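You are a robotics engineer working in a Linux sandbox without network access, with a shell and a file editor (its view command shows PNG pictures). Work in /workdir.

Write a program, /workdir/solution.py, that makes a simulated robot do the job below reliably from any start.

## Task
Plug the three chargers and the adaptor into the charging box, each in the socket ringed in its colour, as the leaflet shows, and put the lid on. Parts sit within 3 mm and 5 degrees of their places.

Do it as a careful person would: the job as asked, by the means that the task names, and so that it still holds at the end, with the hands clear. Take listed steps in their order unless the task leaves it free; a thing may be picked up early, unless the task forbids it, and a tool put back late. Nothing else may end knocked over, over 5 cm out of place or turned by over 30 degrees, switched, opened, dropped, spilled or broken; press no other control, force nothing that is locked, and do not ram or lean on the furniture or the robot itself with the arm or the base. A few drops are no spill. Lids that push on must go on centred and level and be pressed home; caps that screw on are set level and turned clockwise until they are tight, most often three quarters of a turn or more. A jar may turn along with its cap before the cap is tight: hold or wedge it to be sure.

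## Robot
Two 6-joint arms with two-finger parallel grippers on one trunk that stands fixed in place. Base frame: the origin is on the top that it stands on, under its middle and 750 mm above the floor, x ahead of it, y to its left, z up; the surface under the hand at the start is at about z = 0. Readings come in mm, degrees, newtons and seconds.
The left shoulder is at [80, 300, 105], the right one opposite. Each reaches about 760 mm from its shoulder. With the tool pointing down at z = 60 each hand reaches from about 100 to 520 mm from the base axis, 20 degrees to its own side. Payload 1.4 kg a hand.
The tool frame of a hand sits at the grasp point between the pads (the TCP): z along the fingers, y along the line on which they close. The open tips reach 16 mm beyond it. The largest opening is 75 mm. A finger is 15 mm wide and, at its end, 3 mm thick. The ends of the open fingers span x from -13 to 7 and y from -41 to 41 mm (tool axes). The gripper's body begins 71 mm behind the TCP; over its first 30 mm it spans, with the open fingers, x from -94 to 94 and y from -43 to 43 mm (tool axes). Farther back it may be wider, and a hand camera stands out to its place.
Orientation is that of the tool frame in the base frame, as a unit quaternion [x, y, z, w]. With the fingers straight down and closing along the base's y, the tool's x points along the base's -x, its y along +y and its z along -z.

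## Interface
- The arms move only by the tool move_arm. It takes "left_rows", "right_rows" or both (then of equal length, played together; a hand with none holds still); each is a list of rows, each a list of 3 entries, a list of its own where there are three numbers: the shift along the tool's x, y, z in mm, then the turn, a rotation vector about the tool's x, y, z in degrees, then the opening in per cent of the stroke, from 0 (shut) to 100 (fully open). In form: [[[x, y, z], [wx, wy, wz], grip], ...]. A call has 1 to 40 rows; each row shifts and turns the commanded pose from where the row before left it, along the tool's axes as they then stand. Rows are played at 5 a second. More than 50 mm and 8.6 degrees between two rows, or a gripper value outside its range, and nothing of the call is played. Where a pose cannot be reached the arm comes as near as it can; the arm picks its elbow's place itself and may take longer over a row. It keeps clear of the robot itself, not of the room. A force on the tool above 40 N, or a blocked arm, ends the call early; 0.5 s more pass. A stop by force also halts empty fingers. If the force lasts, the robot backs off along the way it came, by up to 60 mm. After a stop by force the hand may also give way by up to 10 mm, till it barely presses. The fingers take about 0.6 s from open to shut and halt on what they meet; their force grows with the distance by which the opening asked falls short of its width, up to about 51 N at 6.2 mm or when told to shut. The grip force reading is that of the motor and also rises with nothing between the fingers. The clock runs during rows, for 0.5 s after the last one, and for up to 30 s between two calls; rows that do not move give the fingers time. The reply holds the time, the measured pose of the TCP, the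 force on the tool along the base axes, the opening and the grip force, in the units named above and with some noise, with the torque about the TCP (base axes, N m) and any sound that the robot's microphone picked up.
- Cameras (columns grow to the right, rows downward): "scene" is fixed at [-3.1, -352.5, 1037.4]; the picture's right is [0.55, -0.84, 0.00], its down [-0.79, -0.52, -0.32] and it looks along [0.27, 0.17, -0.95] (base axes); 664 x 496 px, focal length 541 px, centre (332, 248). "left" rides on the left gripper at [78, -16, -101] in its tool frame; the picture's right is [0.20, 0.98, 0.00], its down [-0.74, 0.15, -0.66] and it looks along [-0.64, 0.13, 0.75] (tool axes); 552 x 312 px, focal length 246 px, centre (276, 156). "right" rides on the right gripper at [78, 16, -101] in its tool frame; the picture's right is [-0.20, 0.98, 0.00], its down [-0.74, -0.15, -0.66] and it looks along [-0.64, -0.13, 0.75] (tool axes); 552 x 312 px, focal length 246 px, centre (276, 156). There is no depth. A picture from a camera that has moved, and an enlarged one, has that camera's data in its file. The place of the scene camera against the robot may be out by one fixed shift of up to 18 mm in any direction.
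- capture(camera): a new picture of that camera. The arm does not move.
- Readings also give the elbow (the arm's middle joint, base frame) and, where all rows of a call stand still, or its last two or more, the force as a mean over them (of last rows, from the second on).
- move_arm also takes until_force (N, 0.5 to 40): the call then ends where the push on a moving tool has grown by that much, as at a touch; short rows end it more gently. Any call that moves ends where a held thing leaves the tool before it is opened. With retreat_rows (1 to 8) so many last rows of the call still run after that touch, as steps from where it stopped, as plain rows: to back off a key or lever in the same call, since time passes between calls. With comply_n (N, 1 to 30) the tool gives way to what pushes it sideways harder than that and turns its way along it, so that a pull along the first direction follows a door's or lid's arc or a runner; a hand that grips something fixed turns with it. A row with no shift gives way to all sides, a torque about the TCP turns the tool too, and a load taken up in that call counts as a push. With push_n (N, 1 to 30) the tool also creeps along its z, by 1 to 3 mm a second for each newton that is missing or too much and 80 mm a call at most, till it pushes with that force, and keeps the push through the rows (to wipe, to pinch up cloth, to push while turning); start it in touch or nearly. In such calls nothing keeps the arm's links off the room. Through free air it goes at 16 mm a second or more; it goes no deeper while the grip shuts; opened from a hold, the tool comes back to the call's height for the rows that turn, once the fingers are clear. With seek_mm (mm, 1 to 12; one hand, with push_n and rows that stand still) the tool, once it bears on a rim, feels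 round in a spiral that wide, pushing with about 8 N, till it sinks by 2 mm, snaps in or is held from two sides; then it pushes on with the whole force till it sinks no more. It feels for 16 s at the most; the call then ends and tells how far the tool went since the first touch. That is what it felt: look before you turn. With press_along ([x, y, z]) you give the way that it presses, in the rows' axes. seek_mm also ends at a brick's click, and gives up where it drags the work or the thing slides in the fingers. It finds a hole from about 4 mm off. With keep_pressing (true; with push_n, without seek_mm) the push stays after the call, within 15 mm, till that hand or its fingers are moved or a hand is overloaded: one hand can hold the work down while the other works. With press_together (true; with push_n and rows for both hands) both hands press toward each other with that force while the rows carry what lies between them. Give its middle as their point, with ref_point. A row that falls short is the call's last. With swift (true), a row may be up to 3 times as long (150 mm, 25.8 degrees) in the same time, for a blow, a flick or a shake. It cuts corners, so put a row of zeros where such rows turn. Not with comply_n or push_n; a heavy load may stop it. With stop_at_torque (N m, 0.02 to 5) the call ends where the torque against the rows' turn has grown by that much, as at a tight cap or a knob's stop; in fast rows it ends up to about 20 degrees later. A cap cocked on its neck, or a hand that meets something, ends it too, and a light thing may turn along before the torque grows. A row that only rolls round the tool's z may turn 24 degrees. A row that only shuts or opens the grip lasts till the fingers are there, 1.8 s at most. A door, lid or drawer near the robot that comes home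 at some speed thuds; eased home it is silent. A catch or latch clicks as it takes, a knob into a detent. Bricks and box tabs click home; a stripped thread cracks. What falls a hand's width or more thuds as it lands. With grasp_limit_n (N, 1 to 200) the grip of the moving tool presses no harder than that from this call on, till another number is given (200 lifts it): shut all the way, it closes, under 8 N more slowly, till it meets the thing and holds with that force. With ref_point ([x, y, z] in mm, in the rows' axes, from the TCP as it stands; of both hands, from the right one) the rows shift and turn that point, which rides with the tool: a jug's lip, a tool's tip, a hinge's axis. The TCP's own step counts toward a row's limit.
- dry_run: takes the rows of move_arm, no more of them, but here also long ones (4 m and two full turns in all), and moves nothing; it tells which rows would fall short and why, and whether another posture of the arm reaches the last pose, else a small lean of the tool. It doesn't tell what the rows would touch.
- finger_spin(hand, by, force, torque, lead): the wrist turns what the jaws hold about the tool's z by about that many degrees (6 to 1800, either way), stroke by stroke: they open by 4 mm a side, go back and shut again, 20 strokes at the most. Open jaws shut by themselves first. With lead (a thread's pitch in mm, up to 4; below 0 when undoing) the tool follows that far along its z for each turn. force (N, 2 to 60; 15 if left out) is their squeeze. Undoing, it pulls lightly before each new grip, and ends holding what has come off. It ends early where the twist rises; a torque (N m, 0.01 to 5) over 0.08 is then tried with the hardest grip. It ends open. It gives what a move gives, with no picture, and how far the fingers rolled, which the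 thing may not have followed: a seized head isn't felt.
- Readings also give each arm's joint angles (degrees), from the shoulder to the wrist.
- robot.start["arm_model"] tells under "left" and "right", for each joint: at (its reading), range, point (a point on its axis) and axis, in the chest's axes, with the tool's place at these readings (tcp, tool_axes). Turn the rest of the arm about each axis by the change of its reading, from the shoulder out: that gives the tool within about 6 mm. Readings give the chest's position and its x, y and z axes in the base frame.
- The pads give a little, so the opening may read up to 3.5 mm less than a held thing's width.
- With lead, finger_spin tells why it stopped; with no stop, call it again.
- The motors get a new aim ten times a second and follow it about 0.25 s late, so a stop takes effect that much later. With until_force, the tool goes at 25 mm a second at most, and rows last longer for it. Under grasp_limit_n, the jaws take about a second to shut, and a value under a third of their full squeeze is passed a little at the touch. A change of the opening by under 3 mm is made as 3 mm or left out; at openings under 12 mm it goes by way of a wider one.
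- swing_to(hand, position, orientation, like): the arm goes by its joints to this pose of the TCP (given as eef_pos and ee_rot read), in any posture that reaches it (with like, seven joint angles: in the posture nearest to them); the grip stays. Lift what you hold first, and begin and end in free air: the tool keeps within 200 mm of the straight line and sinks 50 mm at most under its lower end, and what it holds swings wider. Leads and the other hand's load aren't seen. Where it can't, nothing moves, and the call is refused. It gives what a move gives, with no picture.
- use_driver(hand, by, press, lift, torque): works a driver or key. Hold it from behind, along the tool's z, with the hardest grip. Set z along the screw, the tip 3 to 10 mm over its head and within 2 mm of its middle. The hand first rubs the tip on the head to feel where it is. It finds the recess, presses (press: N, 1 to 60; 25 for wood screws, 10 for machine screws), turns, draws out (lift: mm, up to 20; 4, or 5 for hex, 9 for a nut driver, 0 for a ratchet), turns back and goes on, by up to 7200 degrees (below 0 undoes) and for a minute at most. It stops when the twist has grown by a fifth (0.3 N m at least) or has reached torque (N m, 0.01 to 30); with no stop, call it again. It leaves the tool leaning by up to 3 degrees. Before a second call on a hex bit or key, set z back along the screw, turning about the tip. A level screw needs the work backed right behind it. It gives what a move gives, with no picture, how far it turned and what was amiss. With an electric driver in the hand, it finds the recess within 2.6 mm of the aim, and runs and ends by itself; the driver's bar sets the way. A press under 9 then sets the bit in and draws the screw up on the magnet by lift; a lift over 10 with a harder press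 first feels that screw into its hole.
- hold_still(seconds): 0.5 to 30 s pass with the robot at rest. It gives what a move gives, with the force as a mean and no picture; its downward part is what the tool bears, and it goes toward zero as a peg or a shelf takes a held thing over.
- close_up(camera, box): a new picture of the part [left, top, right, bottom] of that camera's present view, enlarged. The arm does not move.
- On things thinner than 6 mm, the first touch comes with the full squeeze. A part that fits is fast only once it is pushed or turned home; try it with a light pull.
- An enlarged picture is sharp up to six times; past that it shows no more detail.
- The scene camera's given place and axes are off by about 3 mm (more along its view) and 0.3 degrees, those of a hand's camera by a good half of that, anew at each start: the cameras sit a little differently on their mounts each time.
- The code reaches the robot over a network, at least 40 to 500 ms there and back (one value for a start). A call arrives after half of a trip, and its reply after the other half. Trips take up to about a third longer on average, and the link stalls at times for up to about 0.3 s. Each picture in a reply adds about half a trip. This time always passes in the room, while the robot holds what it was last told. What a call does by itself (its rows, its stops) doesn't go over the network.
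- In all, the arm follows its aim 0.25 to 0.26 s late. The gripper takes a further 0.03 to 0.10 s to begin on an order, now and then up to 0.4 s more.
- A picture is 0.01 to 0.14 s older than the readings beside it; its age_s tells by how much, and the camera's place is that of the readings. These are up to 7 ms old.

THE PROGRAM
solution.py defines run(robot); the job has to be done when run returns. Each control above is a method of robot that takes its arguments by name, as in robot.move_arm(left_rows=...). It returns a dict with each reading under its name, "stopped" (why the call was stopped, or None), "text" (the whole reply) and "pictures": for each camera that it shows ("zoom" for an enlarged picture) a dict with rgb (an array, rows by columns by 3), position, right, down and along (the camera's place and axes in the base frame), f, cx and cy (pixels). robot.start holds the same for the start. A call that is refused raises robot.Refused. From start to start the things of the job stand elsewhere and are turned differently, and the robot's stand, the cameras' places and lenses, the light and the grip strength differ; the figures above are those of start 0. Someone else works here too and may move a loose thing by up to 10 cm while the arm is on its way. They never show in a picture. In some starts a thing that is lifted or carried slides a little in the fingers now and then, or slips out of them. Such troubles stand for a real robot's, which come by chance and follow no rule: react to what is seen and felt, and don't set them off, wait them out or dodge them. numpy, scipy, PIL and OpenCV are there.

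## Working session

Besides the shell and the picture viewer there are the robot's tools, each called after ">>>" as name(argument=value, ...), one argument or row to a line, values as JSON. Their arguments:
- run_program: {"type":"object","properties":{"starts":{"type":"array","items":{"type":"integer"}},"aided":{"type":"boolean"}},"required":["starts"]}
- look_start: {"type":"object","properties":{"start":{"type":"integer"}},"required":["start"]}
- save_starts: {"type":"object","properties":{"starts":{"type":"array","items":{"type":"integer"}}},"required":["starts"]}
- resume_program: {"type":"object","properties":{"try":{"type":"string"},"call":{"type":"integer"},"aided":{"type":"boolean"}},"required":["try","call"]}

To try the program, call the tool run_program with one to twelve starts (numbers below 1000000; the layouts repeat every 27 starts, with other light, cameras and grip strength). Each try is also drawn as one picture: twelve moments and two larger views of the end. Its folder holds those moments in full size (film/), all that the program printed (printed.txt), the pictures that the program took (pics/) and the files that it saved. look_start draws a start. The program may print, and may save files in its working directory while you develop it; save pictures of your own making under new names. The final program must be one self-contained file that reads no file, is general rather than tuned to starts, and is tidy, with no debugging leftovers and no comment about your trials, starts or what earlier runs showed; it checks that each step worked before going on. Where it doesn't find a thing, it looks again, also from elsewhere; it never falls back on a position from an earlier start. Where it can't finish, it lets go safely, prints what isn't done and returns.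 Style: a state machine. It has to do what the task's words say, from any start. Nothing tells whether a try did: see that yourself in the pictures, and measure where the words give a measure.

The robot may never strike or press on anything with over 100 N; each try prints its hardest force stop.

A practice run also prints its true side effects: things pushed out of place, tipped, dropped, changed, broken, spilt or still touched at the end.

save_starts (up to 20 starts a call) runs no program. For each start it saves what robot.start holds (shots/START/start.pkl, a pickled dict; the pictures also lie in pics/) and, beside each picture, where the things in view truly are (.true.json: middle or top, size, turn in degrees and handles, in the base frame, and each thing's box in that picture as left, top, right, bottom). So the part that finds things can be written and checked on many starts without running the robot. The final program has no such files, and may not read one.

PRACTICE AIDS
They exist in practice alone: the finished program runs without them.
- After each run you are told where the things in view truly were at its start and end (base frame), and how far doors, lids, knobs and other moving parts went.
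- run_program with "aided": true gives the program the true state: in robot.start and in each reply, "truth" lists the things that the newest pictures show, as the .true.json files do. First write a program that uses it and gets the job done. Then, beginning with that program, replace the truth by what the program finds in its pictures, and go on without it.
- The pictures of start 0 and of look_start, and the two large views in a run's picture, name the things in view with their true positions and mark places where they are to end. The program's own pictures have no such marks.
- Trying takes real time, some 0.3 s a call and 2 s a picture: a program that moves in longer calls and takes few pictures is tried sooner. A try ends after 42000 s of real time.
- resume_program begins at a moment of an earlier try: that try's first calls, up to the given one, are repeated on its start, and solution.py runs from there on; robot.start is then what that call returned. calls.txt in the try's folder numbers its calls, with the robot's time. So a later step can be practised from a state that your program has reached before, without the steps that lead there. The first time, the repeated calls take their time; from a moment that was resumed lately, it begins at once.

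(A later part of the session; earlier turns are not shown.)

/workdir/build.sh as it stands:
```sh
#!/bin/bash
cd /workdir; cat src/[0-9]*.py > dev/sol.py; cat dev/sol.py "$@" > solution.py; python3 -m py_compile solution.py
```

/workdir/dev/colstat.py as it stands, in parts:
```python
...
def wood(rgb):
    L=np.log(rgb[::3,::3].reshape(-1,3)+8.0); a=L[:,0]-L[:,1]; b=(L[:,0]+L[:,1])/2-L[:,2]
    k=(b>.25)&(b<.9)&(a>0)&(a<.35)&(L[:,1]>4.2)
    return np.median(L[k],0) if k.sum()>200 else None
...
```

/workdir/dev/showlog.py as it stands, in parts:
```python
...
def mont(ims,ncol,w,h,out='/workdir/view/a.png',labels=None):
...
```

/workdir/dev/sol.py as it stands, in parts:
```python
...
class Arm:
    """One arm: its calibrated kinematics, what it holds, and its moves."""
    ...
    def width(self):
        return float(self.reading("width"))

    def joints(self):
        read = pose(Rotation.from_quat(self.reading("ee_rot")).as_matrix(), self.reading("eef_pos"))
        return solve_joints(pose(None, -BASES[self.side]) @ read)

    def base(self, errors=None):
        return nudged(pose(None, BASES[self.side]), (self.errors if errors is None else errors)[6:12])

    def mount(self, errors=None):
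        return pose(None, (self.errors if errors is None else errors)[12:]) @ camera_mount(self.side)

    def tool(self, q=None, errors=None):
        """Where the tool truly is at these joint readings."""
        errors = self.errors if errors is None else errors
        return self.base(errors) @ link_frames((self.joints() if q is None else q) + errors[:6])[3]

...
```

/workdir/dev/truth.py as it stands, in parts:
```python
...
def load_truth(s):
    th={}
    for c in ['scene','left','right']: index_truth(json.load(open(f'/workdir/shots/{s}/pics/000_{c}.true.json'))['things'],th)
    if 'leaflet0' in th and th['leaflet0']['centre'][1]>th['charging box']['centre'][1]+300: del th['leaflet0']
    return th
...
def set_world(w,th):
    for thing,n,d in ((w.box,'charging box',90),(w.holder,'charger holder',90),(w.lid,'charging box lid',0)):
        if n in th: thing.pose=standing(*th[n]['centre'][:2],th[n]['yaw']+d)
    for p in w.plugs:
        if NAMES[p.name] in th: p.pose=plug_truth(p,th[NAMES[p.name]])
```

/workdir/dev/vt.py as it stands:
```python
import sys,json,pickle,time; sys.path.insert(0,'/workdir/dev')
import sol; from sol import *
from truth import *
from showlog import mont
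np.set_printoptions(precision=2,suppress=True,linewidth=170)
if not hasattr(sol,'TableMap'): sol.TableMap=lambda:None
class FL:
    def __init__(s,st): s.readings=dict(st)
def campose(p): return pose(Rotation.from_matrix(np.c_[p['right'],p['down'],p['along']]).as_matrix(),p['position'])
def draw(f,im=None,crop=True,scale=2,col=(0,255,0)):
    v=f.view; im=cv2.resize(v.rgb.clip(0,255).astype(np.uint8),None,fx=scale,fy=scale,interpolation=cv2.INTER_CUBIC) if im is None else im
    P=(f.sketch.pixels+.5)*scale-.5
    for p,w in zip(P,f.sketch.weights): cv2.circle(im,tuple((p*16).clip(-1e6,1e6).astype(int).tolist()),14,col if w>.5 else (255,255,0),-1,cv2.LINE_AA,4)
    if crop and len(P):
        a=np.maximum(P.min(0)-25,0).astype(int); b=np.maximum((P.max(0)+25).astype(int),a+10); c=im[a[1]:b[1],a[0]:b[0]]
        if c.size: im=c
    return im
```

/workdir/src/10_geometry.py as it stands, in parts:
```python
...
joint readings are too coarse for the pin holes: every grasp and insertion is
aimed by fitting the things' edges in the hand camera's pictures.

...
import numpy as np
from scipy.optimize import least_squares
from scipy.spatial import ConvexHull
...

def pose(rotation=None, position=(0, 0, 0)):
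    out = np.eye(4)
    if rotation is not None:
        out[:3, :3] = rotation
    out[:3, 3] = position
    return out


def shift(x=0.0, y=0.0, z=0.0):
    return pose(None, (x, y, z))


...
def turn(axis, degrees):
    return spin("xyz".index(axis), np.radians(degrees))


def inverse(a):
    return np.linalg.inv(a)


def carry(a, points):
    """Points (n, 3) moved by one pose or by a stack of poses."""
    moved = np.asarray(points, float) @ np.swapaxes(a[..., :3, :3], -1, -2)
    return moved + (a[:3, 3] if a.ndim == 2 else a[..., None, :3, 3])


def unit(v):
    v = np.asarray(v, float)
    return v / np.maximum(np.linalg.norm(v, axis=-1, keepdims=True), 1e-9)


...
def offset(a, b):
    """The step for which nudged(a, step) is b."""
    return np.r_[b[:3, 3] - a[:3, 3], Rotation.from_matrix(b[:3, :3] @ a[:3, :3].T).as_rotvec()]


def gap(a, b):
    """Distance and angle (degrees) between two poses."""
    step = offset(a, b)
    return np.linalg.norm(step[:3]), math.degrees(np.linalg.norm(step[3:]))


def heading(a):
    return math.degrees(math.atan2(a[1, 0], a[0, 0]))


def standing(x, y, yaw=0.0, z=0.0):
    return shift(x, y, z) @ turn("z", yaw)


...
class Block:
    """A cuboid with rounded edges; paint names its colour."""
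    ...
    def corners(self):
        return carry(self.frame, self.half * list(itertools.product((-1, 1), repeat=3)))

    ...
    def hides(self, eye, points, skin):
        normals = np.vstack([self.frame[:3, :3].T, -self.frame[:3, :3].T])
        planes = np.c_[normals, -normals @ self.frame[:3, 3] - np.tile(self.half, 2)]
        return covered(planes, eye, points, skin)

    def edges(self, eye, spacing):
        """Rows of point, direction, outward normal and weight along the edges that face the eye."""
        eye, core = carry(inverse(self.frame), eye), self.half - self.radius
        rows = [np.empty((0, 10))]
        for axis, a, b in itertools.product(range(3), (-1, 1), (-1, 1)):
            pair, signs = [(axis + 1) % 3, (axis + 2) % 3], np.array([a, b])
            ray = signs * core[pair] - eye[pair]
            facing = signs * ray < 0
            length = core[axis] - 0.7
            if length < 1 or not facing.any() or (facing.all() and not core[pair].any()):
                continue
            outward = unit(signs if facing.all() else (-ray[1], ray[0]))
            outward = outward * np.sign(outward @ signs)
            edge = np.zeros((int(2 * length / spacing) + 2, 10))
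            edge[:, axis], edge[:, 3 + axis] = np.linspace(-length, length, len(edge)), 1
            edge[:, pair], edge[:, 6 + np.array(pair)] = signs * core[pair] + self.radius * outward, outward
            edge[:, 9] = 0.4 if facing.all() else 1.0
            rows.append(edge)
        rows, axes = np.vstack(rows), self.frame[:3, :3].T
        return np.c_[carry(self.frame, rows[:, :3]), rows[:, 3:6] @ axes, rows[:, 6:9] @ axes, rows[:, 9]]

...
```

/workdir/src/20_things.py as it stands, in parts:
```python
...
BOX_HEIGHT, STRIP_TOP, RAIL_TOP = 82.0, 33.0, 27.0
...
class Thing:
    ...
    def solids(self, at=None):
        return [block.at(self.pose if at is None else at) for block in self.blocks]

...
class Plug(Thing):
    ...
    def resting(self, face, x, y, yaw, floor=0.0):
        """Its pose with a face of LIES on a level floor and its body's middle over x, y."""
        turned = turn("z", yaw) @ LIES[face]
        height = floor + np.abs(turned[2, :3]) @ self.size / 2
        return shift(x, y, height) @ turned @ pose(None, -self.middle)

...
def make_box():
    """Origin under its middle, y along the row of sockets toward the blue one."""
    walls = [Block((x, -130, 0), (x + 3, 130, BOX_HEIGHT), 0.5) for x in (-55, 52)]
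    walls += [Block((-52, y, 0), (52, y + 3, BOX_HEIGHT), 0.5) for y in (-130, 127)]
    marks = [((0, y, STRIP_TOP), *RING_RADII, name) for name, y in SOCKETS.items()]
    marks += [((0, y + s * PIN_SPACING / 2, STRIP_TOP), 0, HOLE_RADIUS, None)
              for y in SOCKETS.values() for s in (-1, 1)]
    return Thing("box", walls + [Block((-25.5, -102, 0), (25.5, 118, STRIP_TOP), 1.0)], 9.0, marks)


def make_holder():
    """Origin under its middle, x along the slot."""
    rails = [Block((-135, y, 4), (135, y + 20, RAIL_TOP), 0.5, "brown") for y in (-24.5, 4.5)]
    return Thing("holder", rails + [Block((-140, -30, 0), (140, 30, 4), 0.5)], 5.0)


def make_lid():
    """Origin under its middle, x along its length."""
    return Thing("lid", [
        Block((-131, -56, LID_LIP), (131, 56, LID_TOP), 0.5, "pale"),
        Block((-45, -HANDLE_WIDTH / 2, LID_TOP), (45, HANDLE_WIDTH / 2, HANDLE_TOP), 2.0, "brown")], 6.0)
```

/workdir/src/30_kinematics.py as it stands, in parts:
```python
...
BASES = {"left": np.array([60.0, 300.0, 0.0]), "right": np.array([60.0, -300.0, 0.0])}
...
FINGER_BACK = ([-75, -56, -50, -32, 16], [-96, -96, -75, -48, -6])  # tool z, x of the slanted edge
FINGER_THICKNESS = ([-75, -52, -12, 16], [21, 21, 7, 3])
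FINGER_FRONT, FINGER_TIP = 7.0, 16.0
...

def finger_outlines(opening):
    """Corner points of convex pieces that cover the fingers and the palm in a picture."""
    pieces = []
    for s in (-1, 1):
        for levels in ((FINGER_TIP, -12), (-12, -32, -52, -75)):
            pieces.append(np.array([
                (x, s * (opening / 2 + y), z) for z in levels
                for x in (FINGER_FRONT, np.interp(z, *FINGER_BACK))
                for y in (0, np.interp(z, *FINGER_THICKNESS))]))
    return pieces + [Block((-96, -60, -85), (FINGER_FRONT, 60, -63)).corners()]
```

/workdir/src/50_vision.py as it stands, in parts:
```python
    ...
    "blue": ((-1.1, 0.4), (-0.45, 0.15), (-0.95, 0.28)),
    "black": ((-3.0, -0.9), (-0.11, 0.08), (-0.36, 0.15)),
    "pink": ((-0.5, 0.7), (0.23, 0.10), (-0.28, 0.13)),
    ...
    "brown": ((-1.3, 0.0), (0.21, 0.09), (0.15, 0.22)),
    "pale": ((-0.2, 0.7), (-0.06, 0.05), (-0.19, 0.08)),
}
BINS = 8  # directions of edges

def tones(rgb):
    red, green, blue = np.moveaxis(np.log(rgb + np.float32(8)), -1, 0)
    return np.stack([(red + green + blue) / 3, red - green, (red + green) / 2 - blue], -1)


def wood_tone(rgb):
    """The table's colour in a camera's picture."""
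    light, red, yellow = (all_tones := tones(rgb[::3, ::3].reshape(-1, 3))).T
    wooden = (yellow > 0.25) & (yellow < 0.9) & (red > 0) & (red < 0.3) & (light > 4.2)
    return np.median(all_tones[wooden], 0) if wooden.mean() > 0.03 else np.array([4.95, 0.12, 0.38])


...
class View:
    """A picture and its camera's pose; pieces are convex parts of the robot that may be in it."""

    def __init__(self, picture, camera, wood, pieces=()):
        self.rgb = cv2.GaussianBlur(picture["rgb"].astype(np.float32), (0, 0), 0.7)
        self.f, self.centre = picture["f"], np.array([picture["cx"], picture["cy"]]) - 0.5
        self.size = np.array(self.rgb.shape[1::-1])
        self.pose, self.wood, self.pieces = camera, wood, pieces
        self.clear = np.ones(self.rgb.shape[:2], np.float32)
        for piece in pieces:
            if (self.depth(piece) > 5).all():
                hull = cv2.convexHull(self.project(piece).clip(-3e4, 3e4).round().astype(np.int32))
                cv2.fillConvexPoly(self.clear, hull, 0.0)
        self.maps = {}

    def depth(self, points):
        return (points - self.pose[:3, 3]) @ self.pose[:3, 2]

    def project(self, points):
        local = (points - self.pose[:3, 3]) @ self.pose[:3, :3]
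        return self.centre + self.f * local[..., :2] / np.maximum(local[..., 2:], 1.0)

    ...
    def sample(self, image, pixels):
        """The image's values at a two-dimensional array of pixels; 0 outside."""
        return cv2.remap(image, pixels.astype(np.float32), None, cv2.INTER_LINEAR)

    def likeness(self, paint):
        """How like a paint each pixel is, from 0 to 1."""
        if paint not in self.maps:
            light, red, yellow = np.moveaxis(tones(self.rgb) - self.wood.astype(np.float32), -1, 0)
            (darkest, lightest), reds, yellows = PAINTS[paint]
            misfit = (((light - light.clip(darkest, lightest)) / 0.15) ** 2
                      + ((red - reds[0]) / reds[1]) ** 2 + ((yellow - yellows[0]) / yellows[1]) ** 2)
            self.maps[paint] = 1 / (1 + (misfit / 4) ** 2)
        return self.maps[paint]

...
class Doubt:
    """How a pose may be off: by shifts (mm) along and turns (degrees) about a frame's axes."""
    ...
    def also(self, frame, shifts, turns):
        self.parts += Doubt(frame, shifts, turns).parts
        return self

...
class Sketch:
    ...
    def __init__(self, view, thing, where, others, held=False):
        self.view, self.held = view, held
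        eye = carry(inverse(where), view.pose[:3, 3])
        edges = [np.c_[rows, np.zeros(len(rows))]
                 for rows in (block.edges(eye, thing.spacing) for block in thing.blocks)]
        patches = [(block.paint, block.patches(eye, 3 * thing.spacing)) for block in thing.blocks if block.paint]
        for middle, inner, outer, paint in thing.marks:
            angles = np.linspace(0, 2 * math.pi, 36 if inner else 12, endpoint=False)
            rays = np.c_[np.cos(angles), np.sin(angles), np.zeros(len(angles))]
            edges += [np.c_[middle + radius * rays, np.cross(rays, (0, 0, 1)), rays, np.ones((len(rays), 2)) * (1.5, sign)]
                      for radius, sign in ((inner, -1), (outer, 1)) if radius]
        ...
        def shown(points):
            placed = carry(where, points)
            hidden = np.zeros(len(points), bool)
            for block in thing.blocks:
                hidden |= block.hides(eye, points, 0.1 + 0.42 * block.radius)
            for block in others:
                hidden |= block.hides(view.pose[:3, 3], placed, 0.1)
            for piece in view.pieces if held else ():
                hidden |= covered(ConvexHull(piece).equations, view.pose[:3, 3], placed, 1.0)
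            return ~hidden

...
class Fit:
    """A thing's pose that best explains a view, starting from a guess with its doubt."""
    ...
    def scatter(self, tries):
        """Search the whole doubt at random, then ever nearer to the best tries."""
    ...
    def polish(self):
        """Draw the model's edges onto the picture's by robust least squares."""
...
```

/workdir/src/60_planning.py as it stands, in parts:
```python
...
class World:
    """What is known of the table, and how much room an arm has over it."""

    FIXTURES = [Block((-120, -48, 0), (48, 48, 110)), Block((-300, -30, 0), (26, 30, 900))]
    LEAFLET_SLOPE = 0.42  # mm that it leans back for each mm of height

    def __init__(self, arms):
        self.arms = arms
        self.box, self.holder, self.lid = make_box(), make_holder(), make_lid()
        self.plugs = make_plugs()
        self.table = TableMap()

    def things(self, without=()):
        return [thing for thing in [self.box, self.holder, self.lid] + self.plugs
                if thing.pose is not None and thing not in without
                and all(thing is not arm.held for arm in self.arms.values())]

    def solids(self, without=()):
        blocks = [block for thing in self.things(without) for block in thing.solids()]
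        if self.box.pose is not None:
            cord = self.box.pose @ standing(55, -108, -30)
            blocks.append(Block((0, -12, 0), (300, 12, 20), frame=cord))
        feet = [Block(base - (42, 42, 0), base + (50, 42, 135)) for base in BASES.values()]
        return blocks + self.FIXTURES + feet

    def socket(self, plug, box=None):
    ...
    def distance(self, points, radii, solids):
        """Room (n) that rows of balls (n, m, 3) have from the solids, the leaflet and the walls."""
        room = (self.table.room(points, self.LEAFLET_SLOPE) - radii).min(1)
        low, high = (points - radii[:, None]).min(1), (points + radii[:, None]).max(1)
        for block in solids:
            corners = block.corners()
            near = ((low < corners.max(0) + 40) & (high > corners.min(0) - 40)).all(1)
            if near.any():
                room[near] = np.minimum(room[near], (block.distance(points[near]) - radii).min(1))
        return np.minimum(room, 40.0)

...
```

View /workdir/view/a.png

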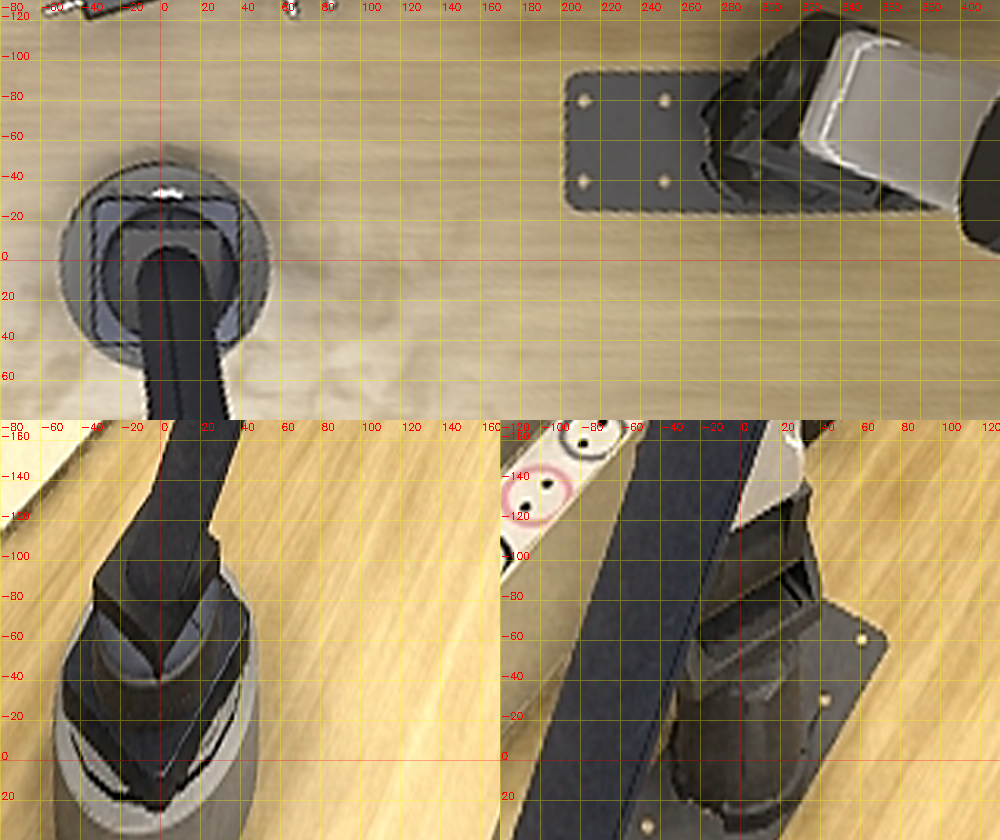

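```bash
cd /workdir; python3 - <<'E'
p='src/10_geometry.py'; s=open(p).read()
s=s.replace("edge = np.zeros((int(2 * length / spacing) + 2, 10))","edge = np.zeros((int(math.sqrt(60 * length) / spacing) + 2, 10))")
s+='''

class Post(Block):
    """An upright cylinder."""

    def __init__(self, foot, radius, height):
        super().__init__((-radius, -radius, 0), (radius, radius, height), frame=foot)

    def distance(self, points):
        local = points - self.frame[:3, 3]
        over = np.stack([np.hypot(local[..., 0], local[..., 1]), np.abs(local[..., 2])], -1) - self.half[1:]
        return np.linalg.norm(np.maximum(over, 0), axis=-1) + np.minimum(over.max(-1), 0)
'''
open(p,'w').write(s)
p='src/20_things.py'; s=open(p).read()
s=s.replace("1.0)], 9.0, marks)","1.0)], 4.5, marks)").replace("0.5)], 5.0)","0.5)], 3.5)").replace('"brown")], 6.0)','"brown")], 3.0)')
open(p,'w').write(s)
p='src/30_kinematics.py'; s=open(p).read()
s=s[:s.index('def finger_outlines')]+'''def finger_outlines(opening, margin=1.5):
    """Corner points of convex pieces that cover the fingers and the palm in a picture."""
    pieces = []
    for s in (-1, 1):
        for levels in ((FINGER_TIP + margin, -12), (-12, -32, -52, -75)):
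            pieces.append(np.array([
                (x, s * (opening / 2 + y), z) for z in levels
                for x in (FINGER_FRONT + margin, np.interp(z, *FINGER_BACK) - margin)
                for y in (-margin, np.interp(z, *FINGER_THICKNESS) + margin)]))
    return pieces + [Block((-96, -60, -75), (FINGER_FRONT, 60, -62)).corners()]
'''
open(p,'w').write(s)
p='src/50_vision.py'; s=open(p).read()
s=s.replace('"black": ((-3.0, -0.9)','"black": ((-3.0, -0.55)').replace('''    "pale": ((-0.2, 0.7), (-0.06, 0.05), (-0.19, 0.08)),
''','''    "pale": ((-0.2, 0.7), (-0.06, 0.05), (-0.19, 0.08)),
    "plain": ((-0.5, 0.9), (-0.10, 0.06), (-0.35, 0.11)),
''')
s=s.replace('''    """A picture and its camera's pose; pieces are convex parts of the robot that may be in it."""

    def __init__(self, picture, camera, wood, pieces=()):''','''    """A picture and its camera's pose; fingers and balls are parts of the robot that may be in it."""

    def __init__(self, picture, camera, wood, fingers=(), balls=()):''')
s=s.replace('''        self.pose, self.wood, self.pieces = camera, wood, pieces
        self.clear = np.ones(self.rgb.shape[:2], np.float32)
        for piece in pieces:
            if (self.depth(piece) > 5).all():
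                hull = cv2.convexHull(self.project(piece).clip(-3e4, 3e4).round().astype(np.int32))
                cv2.fillConvexPoly(self.clear, hull, 0.0)
        self.maps = {}
''','''        self.pose, self.eye, self.fingers, self.maps = camera, camera[:3, 3], fingers, {}
        self.clear = np.ones(self.rgb.shape[:2], np.float32)
        for piece in fingers:
            cv2.fillConvexPoly(self.clear, cv2.convexHull(self.project(piece).round().astype(np.int32)), 0.0)
        for *centre, radius in balls:
            if (depth := self.depth(centre)) > 2 * radius:
                cv2.circle(self.clear, self.project(centre).astype(int).tolist(), int(self.f * radius / depth), 0.0, -1)
        light, red, yellow = (tones(self.rgb[::4, ::4]) - wood).reshape(-1, 3).T
        wooden = (np.abs(red) < 0.06) & (np.abs(yellow) < 0.09)
        exposure = np.median(light[wooden]).clip(-0.35, 0.35) if wooden.mean() > 0.15 else 0
        self.wood = (wood + (exposure, 0, 0)).astype(np.float32)
''')
s=s.replace("return (points - self.pose[:3, 3]) @ self.pose[:3, 2]","return (points - self.eye) @ self.pose[:3, 2]").replace("local = (points - self.pose[:3, 3]) @","local = (points - self.eye) @")
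s=s.replace("self.wood.astype(np.float32), -1, 0)","self.wood, -1, 0)").replace("view.pose[:3, 3]","view.eye").replace("view.pieces if held","view.fingers if held").replace("view.eye, placed, 1.0)","view.eye, placed, 2.2)")
s=s.replace('''    def likeness(self, paint):''','''    def shows(self, points):
        """Which of a two-dimensional array of points lie in the picture, clear of the robot."""
        return (self.sample(self.clear, self.project(points)) > 0.9) & (self.depth(points) > 20)

    def likeness(self, paint):''')
open(p,'w').write(s)
p='src/60_planning.py'; s=open(p).read()
s=s.replace('''    FIXTURES = [Block((-120, -48, 0), (48, 48, 110)), Block((-300, -30, 0), (26, 30, 900))]
    LEAFLET_SLOPE = 0.42  # mm that it leans back for each mm of height

''','')
s=s.replace('''        feet = [Block(base - (42, 42, 0), base + (50, 42, 135)) for base in BASES.values()]
        return blocks + self.FIXTURES + feet
''','''        return blocks + self.fixtures()

    def fixtures(self):
        """The arms' feet, and the camera's pole between them."""
        blocks, stray = [], np.zeros(3)
        for arm in self.arms.values():
            foot = shift(*arm.base()[:2, 3])
            blocks += [Block((-36, -101, 0), (36, 101, 4), frame=foot), Post(foot, 37, 70),
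                       Post(foot @ shift(z=70), 50, 70)]
            stray = foot[:3, 3] - BASES[arm.side] if arm.sightings else stray
        pole = pose(None, stray)
        return blocks + [Post(pole, 51, 55), Post(pole, 35, 105), Block((-300, -24, 0), (20, 24, 900), frame=pole)]
''')
s=s.replace("self.table.room(points, self.LEAFLET_SLOPE)","self.table.room(points)")
open(p,'w').write(s)
E
cat > src/55_eyes.py <<'E'


# ---------------------------------------------------------------- finding things

CELL = 4.0
GRID = np.stack(np.meshgrid(np.arange(-140, 760, CELL), np.arange(-1000, 900, CELL), [0.0], indexing="ij"), -1)[:, :, 0]


def in_sight(view, height):
    """Which cells of the table a view shows well, at a height over it."""
    points = GRID + (0, 0, height)
    return view.shows(points) & (unit(view.eye - points)[..., 2] > 0.36)


def from_above(view, paint, height):
    """A paint's likeness over the table's cells, as though all lay at one height."""
    return view.sample(view.likeness(paint), view.project(GRID + (0, 0, height)))


class TableMap:
    """Where bare wood has been seen, and where it ends at the leaflet and the wall."""

    LEAFLET_SLOPE = 0.42  # mm that it leans back for each mm of height

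    def __init__(self):
        self.bare, self.plain = np.zeros((2,) + GRID.shape[:2], bool)
        self.far, self.side = np.full(GRID.shape[1], GRID[-1, 0, 0]), GRID[0, 0, 1]

    def note(self, view, solids):
        """Add what a view shows; returns the cells that it shows bare."""
        seen = in_sight(view, 0)
        for block in solids:
            seen[seen] &= ~block.hides(view.eye, GRID[seen], -8.0)
        bare = ndimage.binary_opening(seen & (from_above(view, "wood", 0) > 0.5), iterations=2)
        self.bare |= bare
        self.plain |= seen & (from_above(view, "plain", 0) > 0.5)
        ahead = GRID[:, 0, 0] > 330
        far = self.first_wall(self.plain[ahead], self.bare[ahead], GRID[ahead, 0, 0])
        self.far = ndimage.minimum_filter1d(ndimage.median_filter(far, 25), 13)
        beside = GRID[0, :, 1] < BASES["right"][1] - 120
        along = (GRID[:, 0, 0] > 0) & (GRID[:, 0, 0] < 400)
        plain, bare_ = (cells[along][:, beside].T[::-1] for cells in (self.plain, self.bare))
        self.side = np.percentile(self.first_wall(plain, bare_, GRID[0, beside, 1][::-1]), 70)
        return bare

    @staticmethod
    def first_wall(plain, bare, places):
        """For each column, the first place from which on it is white or grey instead of wood."""
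        coming = [ndimage.uniform_filter1d(cells.astype(float), 25, 0, origin=-12) for cells in (plain, bare)]
        wall = plain & (coming[0] > 0.3) & (coming[1] < 0.03)
        return np.where(wall.any(0), places[wall.argmax(0)], places[-1])

    def room(self, points):
        far = np.interp(points[..., 1], GRID[0, :, 1], self.far)
        return np.minimum(0.92 * (far + self.LEAFLET_SLOPE * points[..., 2] - points[..., 0]),
                          points[..., 1] - self.side)

    def bare_spots(self, radius):
        bare = ndimage.distance_transform_edt(ndimage.binary_closing(self.bare, iterations=2)) * CELL > radius
        return GRID[::5, ::5][bare[::5, ::5], :2]


def likely_spots(view, thing, table, count):
    """Poses from above (x, y, yaw) at which the view's colours best match the thing's."""
    rest = thing.resting("back", 0, 0, 0) if isinstance(thing, Plug) else np.eye(4)
    parts = [(block.paint, block.corners().min(0), block.corners().max(0))
             for block in thing.solids(rest) if block.paint]
    parts += [(paint, np.subtract(middle, outer), np.add(middle, (outer, outer, 0)))
              for middle, _, outer, paint in thing.marks if paint]
    layers = []
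    for paint, low, high in parts:
        height = high[2] - 0.3 * (high[2] - low[2]) * isinstance(thing, Plug)
        layers.append(np.where(in_sight(view, height), from_above(view, paint, height), np.float32(0.1)))
    reach = int(max(np.abs([low[:2], high[:2]]).max() for _, low, high in parts) / CELL) + 9
    cells = np.moveaxis(np.mgrid[-reach:reach + 1, -reach:reach + 1], 0, -1) * CELL
    yaws = range(0, 180, 45) if isinstance(thing, Plug) else range(0, 360 if thing.marks else 180, 5)
    matches = np.zeros((len(yaws),) + GRID.shape[:2], np.float32)
    for match, yaw in zip(matches, yaws):
        local = cells @ turn("z", yaw)[:2, :2]
        for layer, (_, low, high) in zip(layers, parts):
            beyond = np.maximum(low[:2] - local, local - high[:2]).max(-1)
            inner, rim = beyond <= 0, (beyond > (18 if reach < 20 else 5)) & (beyond < (32 if reach < 20 else 14))
            match += cv2.filter2D(layer, -1, inner / inner.sum() - rim / rim.sum()) / len(parts)
    best = np.where(table.room(GRID) > 5, matches.max(0), 0)
    peaks = np.argwhere((best == ndimage.maximum_filter(best, 11)) & (best > 0.12))
    peaks = sorted(map(tuple, peaks), key=lambda cell: -best[cell])[:count]
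    return [(*GRID[cell][:2], yaws[matches[(slice(None),) + cell].argmax()]) for cell in peaks]


class Eyes:
    """The cameras: takes views, and finds the world's things in them."""

    SURE, PLAUSIBLE = 0.5, 0.3  # merits of a fit

    def __init__(self, link, world):
        self.link, self.world = link, world
        self.lenses = dict(link.robot.start["pictures"])
        self.woods = {name: wood_tone(picture["rgb"]) for name, picture in self.lenses.items()}

    def camera_pose(self, camera):
        if camera in self.world.arms:
            arm = self.world.arms[camera]
            return arm.tool() @ arm.mount()
        lens = self.lenses[camera]
        axes = Rotation.from_matrix(np.c_[lens["right"], lens["down"], lens["along"]])
        return pose(axes.as_matrix(), lens["position"])

    def view(self, camera, around=None, sharpest=3.0):
        """A new view, enlarged round some points to `sharpest` pixels a mm at the most."""
        where, lens, box = self.camera_pose(camera), self.lenses[camera], None
        if around is not None:
            size = np.array(lens["rgb"].shape[1::-1])
            local = carry(inverse(where), around)
            pixels = (lens["f"] * local[:, :2] / np.maximum(local[:, 2:], 20) + (lens["cx"], lens["cy"])).clip(0, size)
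            part = max((np.ptp(pixels, axis=0) / size).max(), lens["f"] / abs(local[:, 2].mean()) / sharpest, 0.18)
            if part < 0.85:
                corner = ((pixels.min(0) + pixels.max(0) - part * size) / 2).clip(0, size - part * size)
                box = np.r_[corner, corner + part * size].round().astype(int).tolist()
        fingers, balls = [], []
        for arm in self.world.arms.values():
            centres, radii = arm.balls(arm.joints(), arm.width())
            balls += [(*BASES[arm.side][:2], z, 45) for z in (30, 90)]
            if arm.side == camera:
                fingers = [carry(arm.tool(), piece) for piece in finger_outlines(arm.width())]
            else:
                balls += np.c_[centres[0], radii + 6][radii > 4].tolist()
        return View(self.link.picture(camera, box), where, self.woods[camera], fingers, balls)

    def doubt(self, camera, frame, shifts, turns):
        """Doubt about a thing in a frame of its own, with that about the camera's pose."""
        doubt = Doubt(frame, shifts, turns)
        if camera not in self.world.arms:
            return doubt.also(frame, (3, 3, 7), 0.4)
        arm = self.world.arms[camera]
        looseness = (10.0, 6.0, 3.5, 2.5, 1.8, 1.4, 1.0)[min(len(arm.sightings), 6)]
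        return doubt.also(arm.tool(), 1.3 * looseness, 0.35 * looseness)

    def others(self, thing):
        return [block for other in self.world.things([thing]) for block in other.solids()]

    def fit(self, camera, view, thing, start, shifts, turns):
        """An unrefined fit, doubtful about level axes through the thing's middle."""
        middle = carry(start, thing.middle) if isinstance(thing, Plug) else start[:3, 3]
        frame = standing(*middle[:2], heading(start), middle[2])
        return Fit(view, thing, start, self.doubt(camera, frame, shifts, turns), self.others(thing))

    def plug_guesses(self, view, plug, point, faces):
        """Resting poses of a plug whose middle lies on the ray through a point."""
        ray, holder, box = point - view.eye, self.world.holder, self.world.box

        def on_ray(height):
            return view.eye + ray * (height - view.eye[2]) / ray[2]

        floors = [0.0]
        if box.pose is not None and (np.abs(carry(inverse(box.pose), on_ray(50))[:2]) < (50, 125)).all():
            floors.append(STRIP_TOP)
        guesses = []
        for face, floor in itertools.product(faces, floors):
            spot = on_ray(carry(plug.resting(face, 0, 0, 0, floor), plug.middle)[2])
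            guesses += [plug.resting(face, *spot[:2], yaw, floor) for yaw in range(0, 360, 15)]
        if holder.pose is not None:
            x, y, _ = carry(inverse(holder.pose), on_ray(RAIL_TOP + plug.middle[2]))
            if abs(y) < 25 and abs(x) < 150:
                guesses += [holder.pose @ plug.resting("bottom", x, 0, yaw, RAIL_TOP)
                            for yaw in ((0,) if plug.symmetric else (0, 180))]
        return guesses

    def identify(self, camera, plug, point, odd_poses=False):
        """The best fit of a plug near a point, whichever way it lies."""
        view = self.view(camera, Block(point - 48, point + 48).corners(), 2.4)
        rounds = [("back",) if plug.symmetric else ("back", "front")] + [("left", "right", "top")] * odd_poses
        best = None
        for faces in rounds:
            fits = [self.fit(camera, view, plug, guess, (5, 5, 0.3), (0.5, 0.5, 6)).scatter(150)
                    for guess in self.plug_guesses(view, plug, point, faces)]
            fits = sorted(fits, key=lambda fit: -fit.merit)[:8]
            fits = [self.fit(camera, view, plug, fit.pose, (2, 2, 0.3), (0.5, 0.5, 3)).polish() for fit in fits]
            for fit in sorted(fits, key=lambda fit: -fit.merit)[:3]:
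                leaning = self.fit(camera, view, plug, fit.pose, 3, (7, 7, 4)).scatter(900).polish()
                leaning.merit -= 0.05
                fits.append(leaning)
            best = max(fits + [best] * bool(best), key=lambda fit: fit.merit)
            if best.merit > self.SURE:
                break
        return best

    def locate(self, camera, thing, guess, shifts, turns):
        """The fit of a big thing near a guess."""
        around = np.vstack([block.corners() for block in thing.solids(guess)])
        view = self.view(camera, np.vstack([around + shifts * 3, around - shifts * 3]))
        return self.fit(camera, view, thing, guess, (shifts, shifts, 0.1), (0.1, 0.1, turns)).scatter(3000).polish()

    def search(self, camera, view, thing, odd_poses=False):
        """The best fit of a thing anywhere in a view, or None."""
        best = None
        for x, y, yaw in likely_spots(view, thing, self.world.table, 4):
            if isinstance(thing, Plug):
                fit = self.identify(camera, thing, np.array([x, y, 0.7 * thing.size[1]]), odd_poses)
            else:
                fit = self.locate(camera, thing, standing(x, y, yaw), 9, 2.5)
            if fit.merit > (best.merit if best else self.PLAUSIBLE):
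                best = fit
            if fit.merit > self.SURE + 0.1:
                break
        return best
E
sed -i 's/^from scipy.optimize import least_squares/from scipy import ndimage\nfrom scipy.optimize import least_squares/' src/10_geometry.py
./build.sh; cat > dev/t2.py <<'E'
from vt import *
class R:
    def __init__(s,st): s.start=st
class SL:
    """offline link: zooms are upsampled crops"""
    def __init__(s,st): s.robot=R(st); s.readings=dict(st); s.pics=st['pictures']
    def picture(s,cam,box=None):
        p=s.pics[cam]
        if box is None: return p
        h,w=p['rgb'].shape[:2]; k=min(w/(box[2]-box[0]),2.5)
        im=cv2.resize(p['rgb'][box[1]:box[3],box[0]:box[2]],None,fx=k,fy=k,interpolation=cv2.INTER_CUBIC)
        return dict(rgb=im,f=p['f']*k,cx=(p['cx']-box[0])*k,cy=(p['cy']-box[1])*k)
if __name__=='__main__':
  maps=[]
  for s in map(int,sys.argv[1:]):
    st=pickle.load(open(f'/workdir/shots/{s}/start.pkl','rb')); link=SL(st); w=World({a:Arm(link,a) for a in BASES}); eyes=Eyes(link,w)
    tw=World({}); set_world(tw,load_truth(s)); t0=time.time(); v=eyes.view('scene'); out=f'{s}:'
    for t,tt in zip([w.box,w.holder,w.lid]+w.plugs,[tw.box,tw.holder,tw.lid]+tw.plugs):
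        if t is w.plugs[0]: w.table.note(v,w.solids())
        f=eyes.search('scene',v,t)
        if f is None: out+=f' {t.name[:4]} -'; continue
        t.pose=f.pose; d,a=min((gap(f.pose,tt.pose@turn('z',k)) for k in (0,180)),key=lambda g:g[1])
        out+=f' {t.name[:4]} {f.merit:.2f}'+('' if d<35 and a<10 else f'!!({d:.0f},{a:.0f})')
    print(out,f'{time.time()-t0:.0f}s far',w.table.far[[int((y+1000)/4) for y in tw.box.pose[1,3]+np.array([-200,-100,0,100,200])]].astype(int)-int(tw.box.pose[0,3]),'side',int(w.table.side-tw.box.pose[1,3]),flush=True)
    m=np.dstack([w.table.bare*200,w.table.bare*120+w.table.plain*100,w.table.plain*200]).astype(np.uint8); m[np.abs(w.table.room(GRID))<3]=(0,255,0); maps.append(m[::-1,::-1])
  mont(maps,3,475,225,labels=sys.argv[1:])
E
cd dev; python3 t2.py 0 1 2 3 4 5 6 7 8 9 10 11
```

```text
0: box - hold 0.56 lid 0.78 blue 0.61 blac 0.52 pink 0.64 grey 0.65 6s far [430 306 306 306 234] side -584
1: box - hold 0.43 lid 0.77 blue 0.52 blac 0.45!!(213,108) pink 0.76 grey 0.61 8s far [358 330 334 322 250] side -572
2: box - hold - lid 0.74 blue - blac 0.55!!(559,10) pink 0.44 grey 0.43 10s far [536 492 348 232 232] side -680
3: box - hold 0.59 lid 0.73 blue 0.70 blac 0.67 pink 0.66 grey 0.67 7s far [486 322 322 310 234] side -584
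4: box - hold 0.65 lid 0.68 blue 0.75 blac - pink 0.72 grey 0.65 6s far [486 486 338 342 354] side -1080
5: box - hold 0.39 lid 0.72 blue 0.60 blac 0.68 pink 0.63 grey 0.55 7s far [434 318 322 318 238] side -564
6: box - hold 0.71 lid 0.72 blue 0.76 blac 0.52 pink 0.67 grey 0.60 8s far [486 330 330 318 234] side -560
7: box - hold 0.59 lid 0.69 blue 0.78 blac 0.73 pink 0.66 grey 0.68 6s far [438 302 306 298 230] side -564
8: box - hold - lid 0.77 blue 0.75 blac 0.40!!(765,18) pink 0.68 grey 0.74 7s far [446 326 318 246 242] side -584
9: box - hold - lid 0.73 blue 0.55 blac 0.64 pink - grey 0.65 7s far [486 226 338 222 222] side -680
10: box - hold 0.54 lid 0.71 blue 0.78 blac 0.43!!(233,143) pink 0.63 grey 0.63 8s far [426 310 310 310 314] side -568
11: box - hold - lid 0.78 blue 0.78 blac 0.45!!(542,68) pink 0.74!!(32,16) grey 0.47 8s far [450 298 298 302 238] side -564
```

View /workdir/view/a.png

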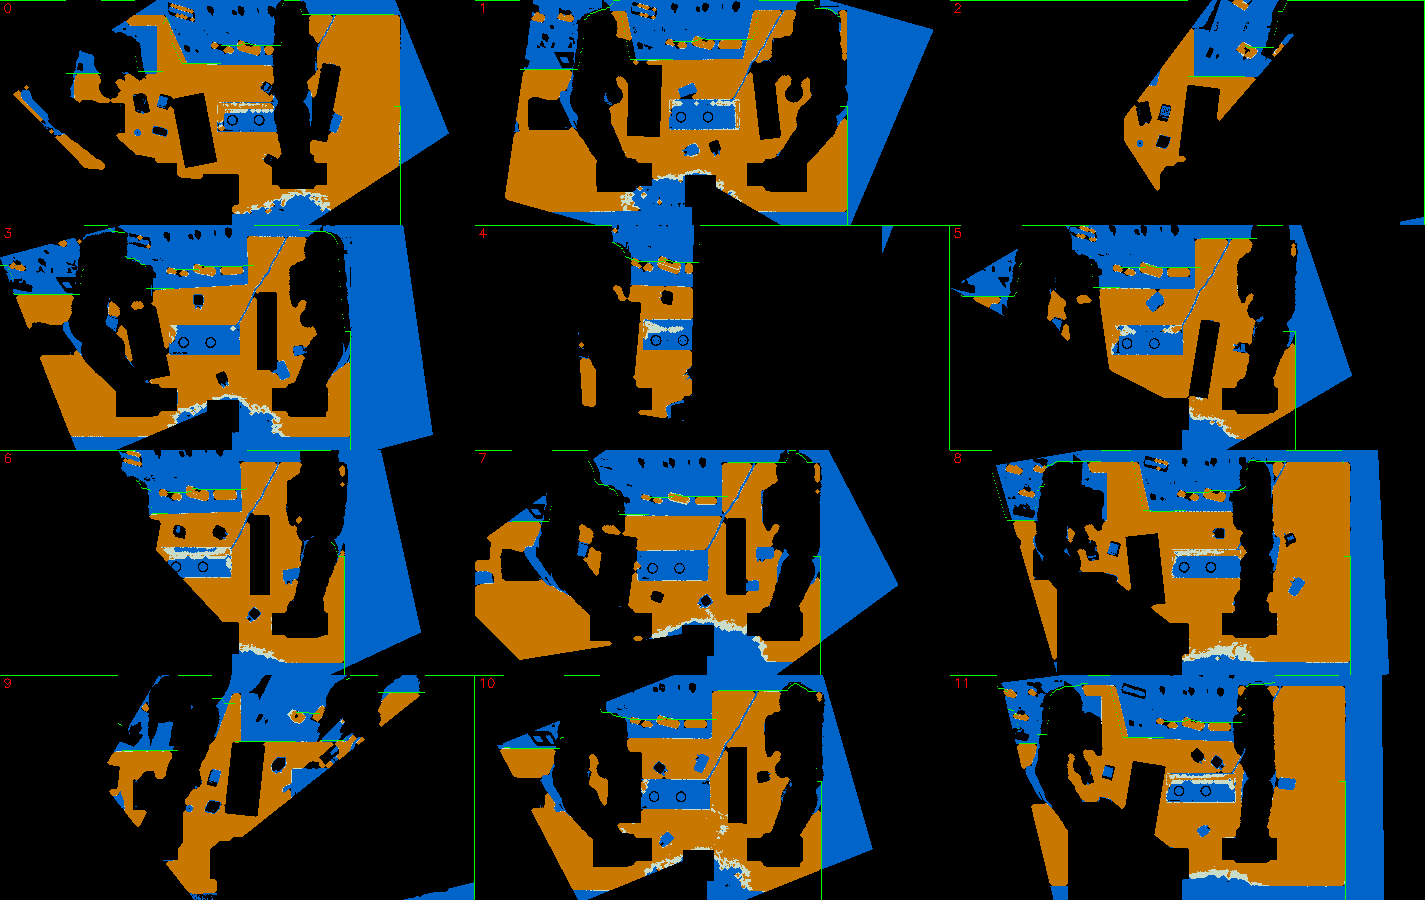

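```bash
cd /workdir; python3 - <<'E'
p='src/55_eyes.py'; s=open(p).read()
s=s.replace('''        self.bare |= bare
''','''        islands, _ = ndimage.label(bare)
        bare &= np.bincount(islands.ravel())[islands] * CELL ** 2 > 6000
        self.bare |= bare
''').replace("wall = plain & (coming[0] > 0.3) & (coming[1] < 0.03)","wall = plain & ~bare & (coming[0] > 0.25) & (coming[1] < 0.08)")
s=s.replace("match += cv2.filter2D(layer, -1, inner / inner.sum() - rim / rim.sum()) / len(parts)",
"match += cv2.filter2D(layer, -1, inner / inner.sum() - rim / rim.sum()) / math.sqrt(len(parts))")
s=s.replace("layers.append(np.where(in_sight(view, height), from_above(view, paint, height), np.float32(0.1)))",
"layers.append(np.where(in_sight(view, height), from_above(view, paint, height), np.float32(0.05)))")
open(p,'w').write(s)
p='dev/t2.py'; s=open(p).read()
s=s.replace("w.table.note(v,w.solids())","w.table.note(v,eyes.others(None))").replace("f=eyes.search('scene',v,t)","f=eyes.search('scene',v,t) if t not in w.plugs else None")
open(p,'w').write(s)
E
./build.sh; cd dev; python3 t2.py 0 1 2 3 4 8 9 11 13 | sed 's/blue - blac - pink - grey -//'; python3 - <<'E'
from t2 import *
s=3
st=pickle.load(open(f'/workdir/shots/{s}/start.pkl','rb')); link=SL(st); w=World({a:Arm(link,a) for a in BASES}); eyes=Eyes(link,w); v=eyes.view('scene')
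print(likely_spots(v,w.box,w.table,4))
L=pickle.load(open('/workdir/runs/006_start4/log.pkl','rb'))
E
```

```text
0: box - hold 0.56 lid 0.78  4s far [430 230 230 230 234] side -584
1: box - hold 0.43 lid 0.77  3s far [358 254 250 250 250] side -572
2: box - hold - lid 0.74  3s far [232 232 232 232 232] side -584
3: box - hold 0.59 lid 0.73  3s far [442 246 242 234 234] side -584
4: box - hold 0.65 lid 0.68  3s far [486 242 242 246 250] side -576
8: box - hold - lid 0.77  3s far [446 246 246 246 242] side -584
9: box - hold - lid 0.73  3s far [486 222 222 222 222] side -567
11: box - hold - lid 0.78  3s far [450 226 226 230 234] side -564
13: box - hold - lid 0.79  3s far [270  62 242 242 238] side -584
[(np.float64(228.0), np.float64(-268.0), 225), (np.float64(-112.0), np.float64(8.0), 265), (np.float64(116.0), np.float64(-232.0), 95), (np.float64(708.0), np.float64(-48.0), 185)]
```

```bash
cd /workdir/dev; cat > t3.py <<'E'
from t2 import *
import collections
D=collections.defaultdict(list)
for s in range(27):
    st=pickle.load(open(f'/workdir/shots/{s}/start.pkl','rb')); link=SL(st); w=World({a:Arm(link,a) for a in BASES}); eyes=Eyes(link,w)
    tw=World({}); set_world(tw,load_truth(s)); v=eyes.view('scene')
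    f=eyes.locate('scene',w.box,tw.box.pose,9,2.5); print(s,np.array([f.merit,f.share,f.strength,f.likeness]),offset(tw.box.pose,f.pose)[:3].round(),end='\n' if s%3==2 else ' | ')
    if f.strength<.5: continue
    T=tones(v.rgb)-v.wood
    for paint,pts in f.sketch.patches+[('strip',np.array([[x,y,33.] for x in(-12,0,12) for y in (62,10,-42)]))]:
        P=carry(f.pose,pts)[None]
        if P.size and v.shows(P).sum()>3: D[paint].append(np.median(v.sample(T,v.project(P))[v.shows(P)],0))
for n,v in D.items(): print(n,len(v),' '.join(str(x) for x in np.percentile(v,[10,30,50,70,90],axis=0).T))
E
python3 t3.py
```

```text
0 [0.64 0.77 0.88 0.83] [-0. -9. -3.] | 1 [0.75 0.94 0.85 0.97] [12.  5.  7.] | 2 [0.44 0.5  0.8  0.82] [  7. -16.  -6.]
3 [0.76 0.96 0.86 0.96] [ 11. -14.   3.] | 4 [0.76 0.9  0.87 0.97] [ 7. -0.  9.] | 5 [0.72 0.95 0.82 0.95] [2. 9. 5.]
6 [0.72 0.95 0.85 0.88] [ 7. 14.  5.] | 7 [0.67 0.95 0.8  0.89] [ 7. 10.  0.] | 8 [0.76 0.93 0.87 0.96] [ 10. -11.   1.]
9 [0.31 0.65 0.71 0.47] [-5. -9. -4.] | 10 [0.74 0.96 0.83 0.95] [-6.  5.  3.] | 11 [0.72 0.93 0.85 0.9 ] [14. 10.  4.]
12 [0.67 0.95 0.82 0.85] [ 6. -6.  2.] | 13 [0.48 0.64 0.79 0.74] [10. -8. -1.] | 14 [0.56 0.66 0.79 0.95] [18. -3.  3.]
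15 [0.76 0.91 0.86 0.99] [ -7. -11.   1.] | 16 [0.45 0.57 0.77 0.76] [ 6.  5. -3.] | 17 [0.73 0.95 0.82 0.96] [ 5. 13. -1.]
18 [0.48 0.52 0.77 0.89] [ 0.  3. -3.] | 19 [0.71 0.94 0.84 0.9 ] [-9. -3. -1.] | 20 [0.72 0.93 0.82 0.95] [-10.   8.  -1.]
21 [0.64 0.73 0.85 0.9 ] [-7. -9. -1.] | 22 [0.73 0.91 0.87 0.92] [15.  5.  4.] | 23 [0.74 0.96 0.84 0.95] [-12.   1.   8.]
24 [0.67 0.95 0.82 0.85] [-15.   5.   2.] | 25 [0.76 0.94 0.84 1.  ] [-2. -7.  3.] | 26 [0.66 0.7  0.88 0.93] [-4.  7.  1.]
blue 25 [-0.13 -0.05 -0.    0.03  0.05] [-0.33 -0.26 -0.24 -0.23 -0.22] [-0.79 -0.68 -0.65 -0.63 -0.61]
black 26 [-0.59 -0.4  -0.34 -0.23 -0.17] [-0.13 -0.12 -0.11 -0.1  -0.09] [-0.37 -0.36 -0.34 -0.34 -0.3 ]
pink 26 [0.19 0.3  0.33 0.36 0.39] [0.02 0.06 0.07 0.09 0.11] [-0.34 -0.32 -0.31 -0.31 -0.3 ]
grey 25 [-0.07 -0.    0.04  0.11  0.14] [-0.13 -0.12 -0.12 -0.11 -0.11] [-0.4  -0.39 -0.37 -0.37 -0.35]
strip 26 [0.32 0.45 0.47 0.49 0.54] [-0.11 -0.11 -0.11 -0.1  -0.1 ] [-0.36 -0.34 -0.34 -0.33 -0.32]
```

```bash
cd /workdir; python3 - <<'E'
p='src/55_eyes.py'; s=open(p).read()
a=s.index("    rest = thing.resting("); b=s.index("    best = np.where(table.room(GRID)")
s=s[:a]+'''    small = isinstance(thing, Plug)
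    rest = thing.resting("back", 0, 0, 0) if small else np.eye(4)
    parts = [(block.paint, block.corners().min(0), block.corners().max(0), 1.0)
             for block in thing.solids(rest) if block.paint]
    parts += [(paint, np.subtract(middle, outer), np.add(middle, (outer, outer, 0)), 1.5)
              for middle, _, outer, paint in thing.marks if paint in ("blue", "pink")]
    reach = int(max(np.abs([low[:2], high[:2]]).max() for _, low, high, _ in parts) / CELL) + 9
    cells = np.moveaxis(np.mgrid[-reach:reach + 1, -reach:reach + 1], 0, -1) * CELL
    yaws = range(0, 180, 45) if small else range(0, 360 if thing.marks else 180, 5)
    matches = np.zeros((len(yaws),) + GRID.shape[:2], np.float32)
    for paint, low, high, weight in parts:
        height = high[2] * (0.7 if small else 1)
        layer = np.where(in_sight(view, height), from_above(view, paint, height), np.float32(0.05))
        for match, yaw in zip(matches, yaws):
            local = cells @ turn("z", yaw)[:2, :2]
            beyond = np.maximum(low[:2] - local, local - high[:2]).max(-1)
            inner, rim = beyond <= 0, np.abs(beyond - (25 if small else 10)) < 6
            match += weight * cv2.filter2D(layer, -1, inner / inner.sum() - rim / rim.sum())
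'''+s[b:]
open(p,'w').write(s)
p='src/20_things.py'; s=open(p).read()
s=s.replace("(25.5, 118, STRIP_TOP), 1.0)]",'(25.5, 118, STRIP_TOP), 1.0, "white")]')
open(p,'w').write(s)
p='src/50_vision.py'; s=open(p).read()
s=s.replace('''    "plain":''','''    "white": ((0.3, 1.2), (-0.11, 0.05), (-0.35, 0.09)),
    "plain":''')
open(p,'w').write(s)
E
./build.sh; cd dev; python3 t2.py $(seq 0 2 26) > /tmp/a & python3 t2.py $(seq 1 2 26) > /tmp/b; wait; cat /tmp/a /tmp/b | sed 's/blue - blac - pink - grey -//' | sort -n
```

```text
0: box 0.64 hold 0.56 lid 0.78  3s far [430 318 230 230 234] side -584
1: box 0.73 hold 0.42 lid 0.77  3s far [358 254 250 250 250] side -572
2: box - hold - lid 0.74  3s far [232 232 232 232 232] side -584
3: box 0.75 hold 0.59 lid 0.73  3s far [442 246 242 234 234] side -584
4: box 0.73 hold 0.65 lid 0.68  2s far [486 242 242 246 250] side -576
5: box 0.67 hold 0.39 lid 0.72  3s far [434 234 234 238 238] side -564
6: box 0.68 hold 0.71 lid 0.72  2s far [442 242 238 234 234] side -560
7: box 0.67 hold 0.59 lid 0.69  3s far [438 226 226 226 230] side -561
8: box 0.75 hold - lid 0.77  3s far [446 246 246 246 242] side -584
9: box - hold - lid 0.73  3s far [486 222 222 222 222] side -567
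10: box 0.73 hold 0.53 lid 0.71  3s far [426 238 238 238 238] side -568
11: box 0.72 hold - lid 0.78  3s far [450 226 226 230 234] side -564
12: box 0.67 hold 0.61 lid 0.61  3s far [438 242 242 242 242] side -580
13: box - hold - lid 0.79  3s far [270  62 242 242 238] side -584
14: box - hold 0.65 lid 0.71  3s far [258 254 254 462 278] side -576
15: box 0.72 hold 0.67 lid 0.66  2s far [218 218 218 218 218] side -609
16: box - hold - lid 0.67  3s far [436 536 220 224 224] side -564
17: box 0.72 hold 0.62 lid 0.73  2s far [434 214 218 218 222] side -556
18: box - hold 0.66 lid 0.75  3s far [238 238 338 238 238] side -568
19: box 0.71 hold - lid 0.78  3s far [474 226 226 226 230] side -576
20: box 0.68 hold 0.64 lid 0.57  3s far [418 218 218 218 222] side -564
21: box 0.64 hold - lid 0.69  3s far [536 400 216 208 204] side -580
22: box 0.70 hold - lid 0.75  3s far [262 258 254 250 250] side -568
23: box 0.73 hold 0.54 lid 0.64  3s far [342 214 218 222 226] side -576
24: box 0.64 hold 0.55 lid -  4s far [418 218 218 222 458] side -568
25: box 0.74 hold 0.54 lid 0.72  3s far [340 232 228 228 224] side -582
26: box - hold 0.64 lid 0.60  3s far [258 210 210 354 306] side -580
```

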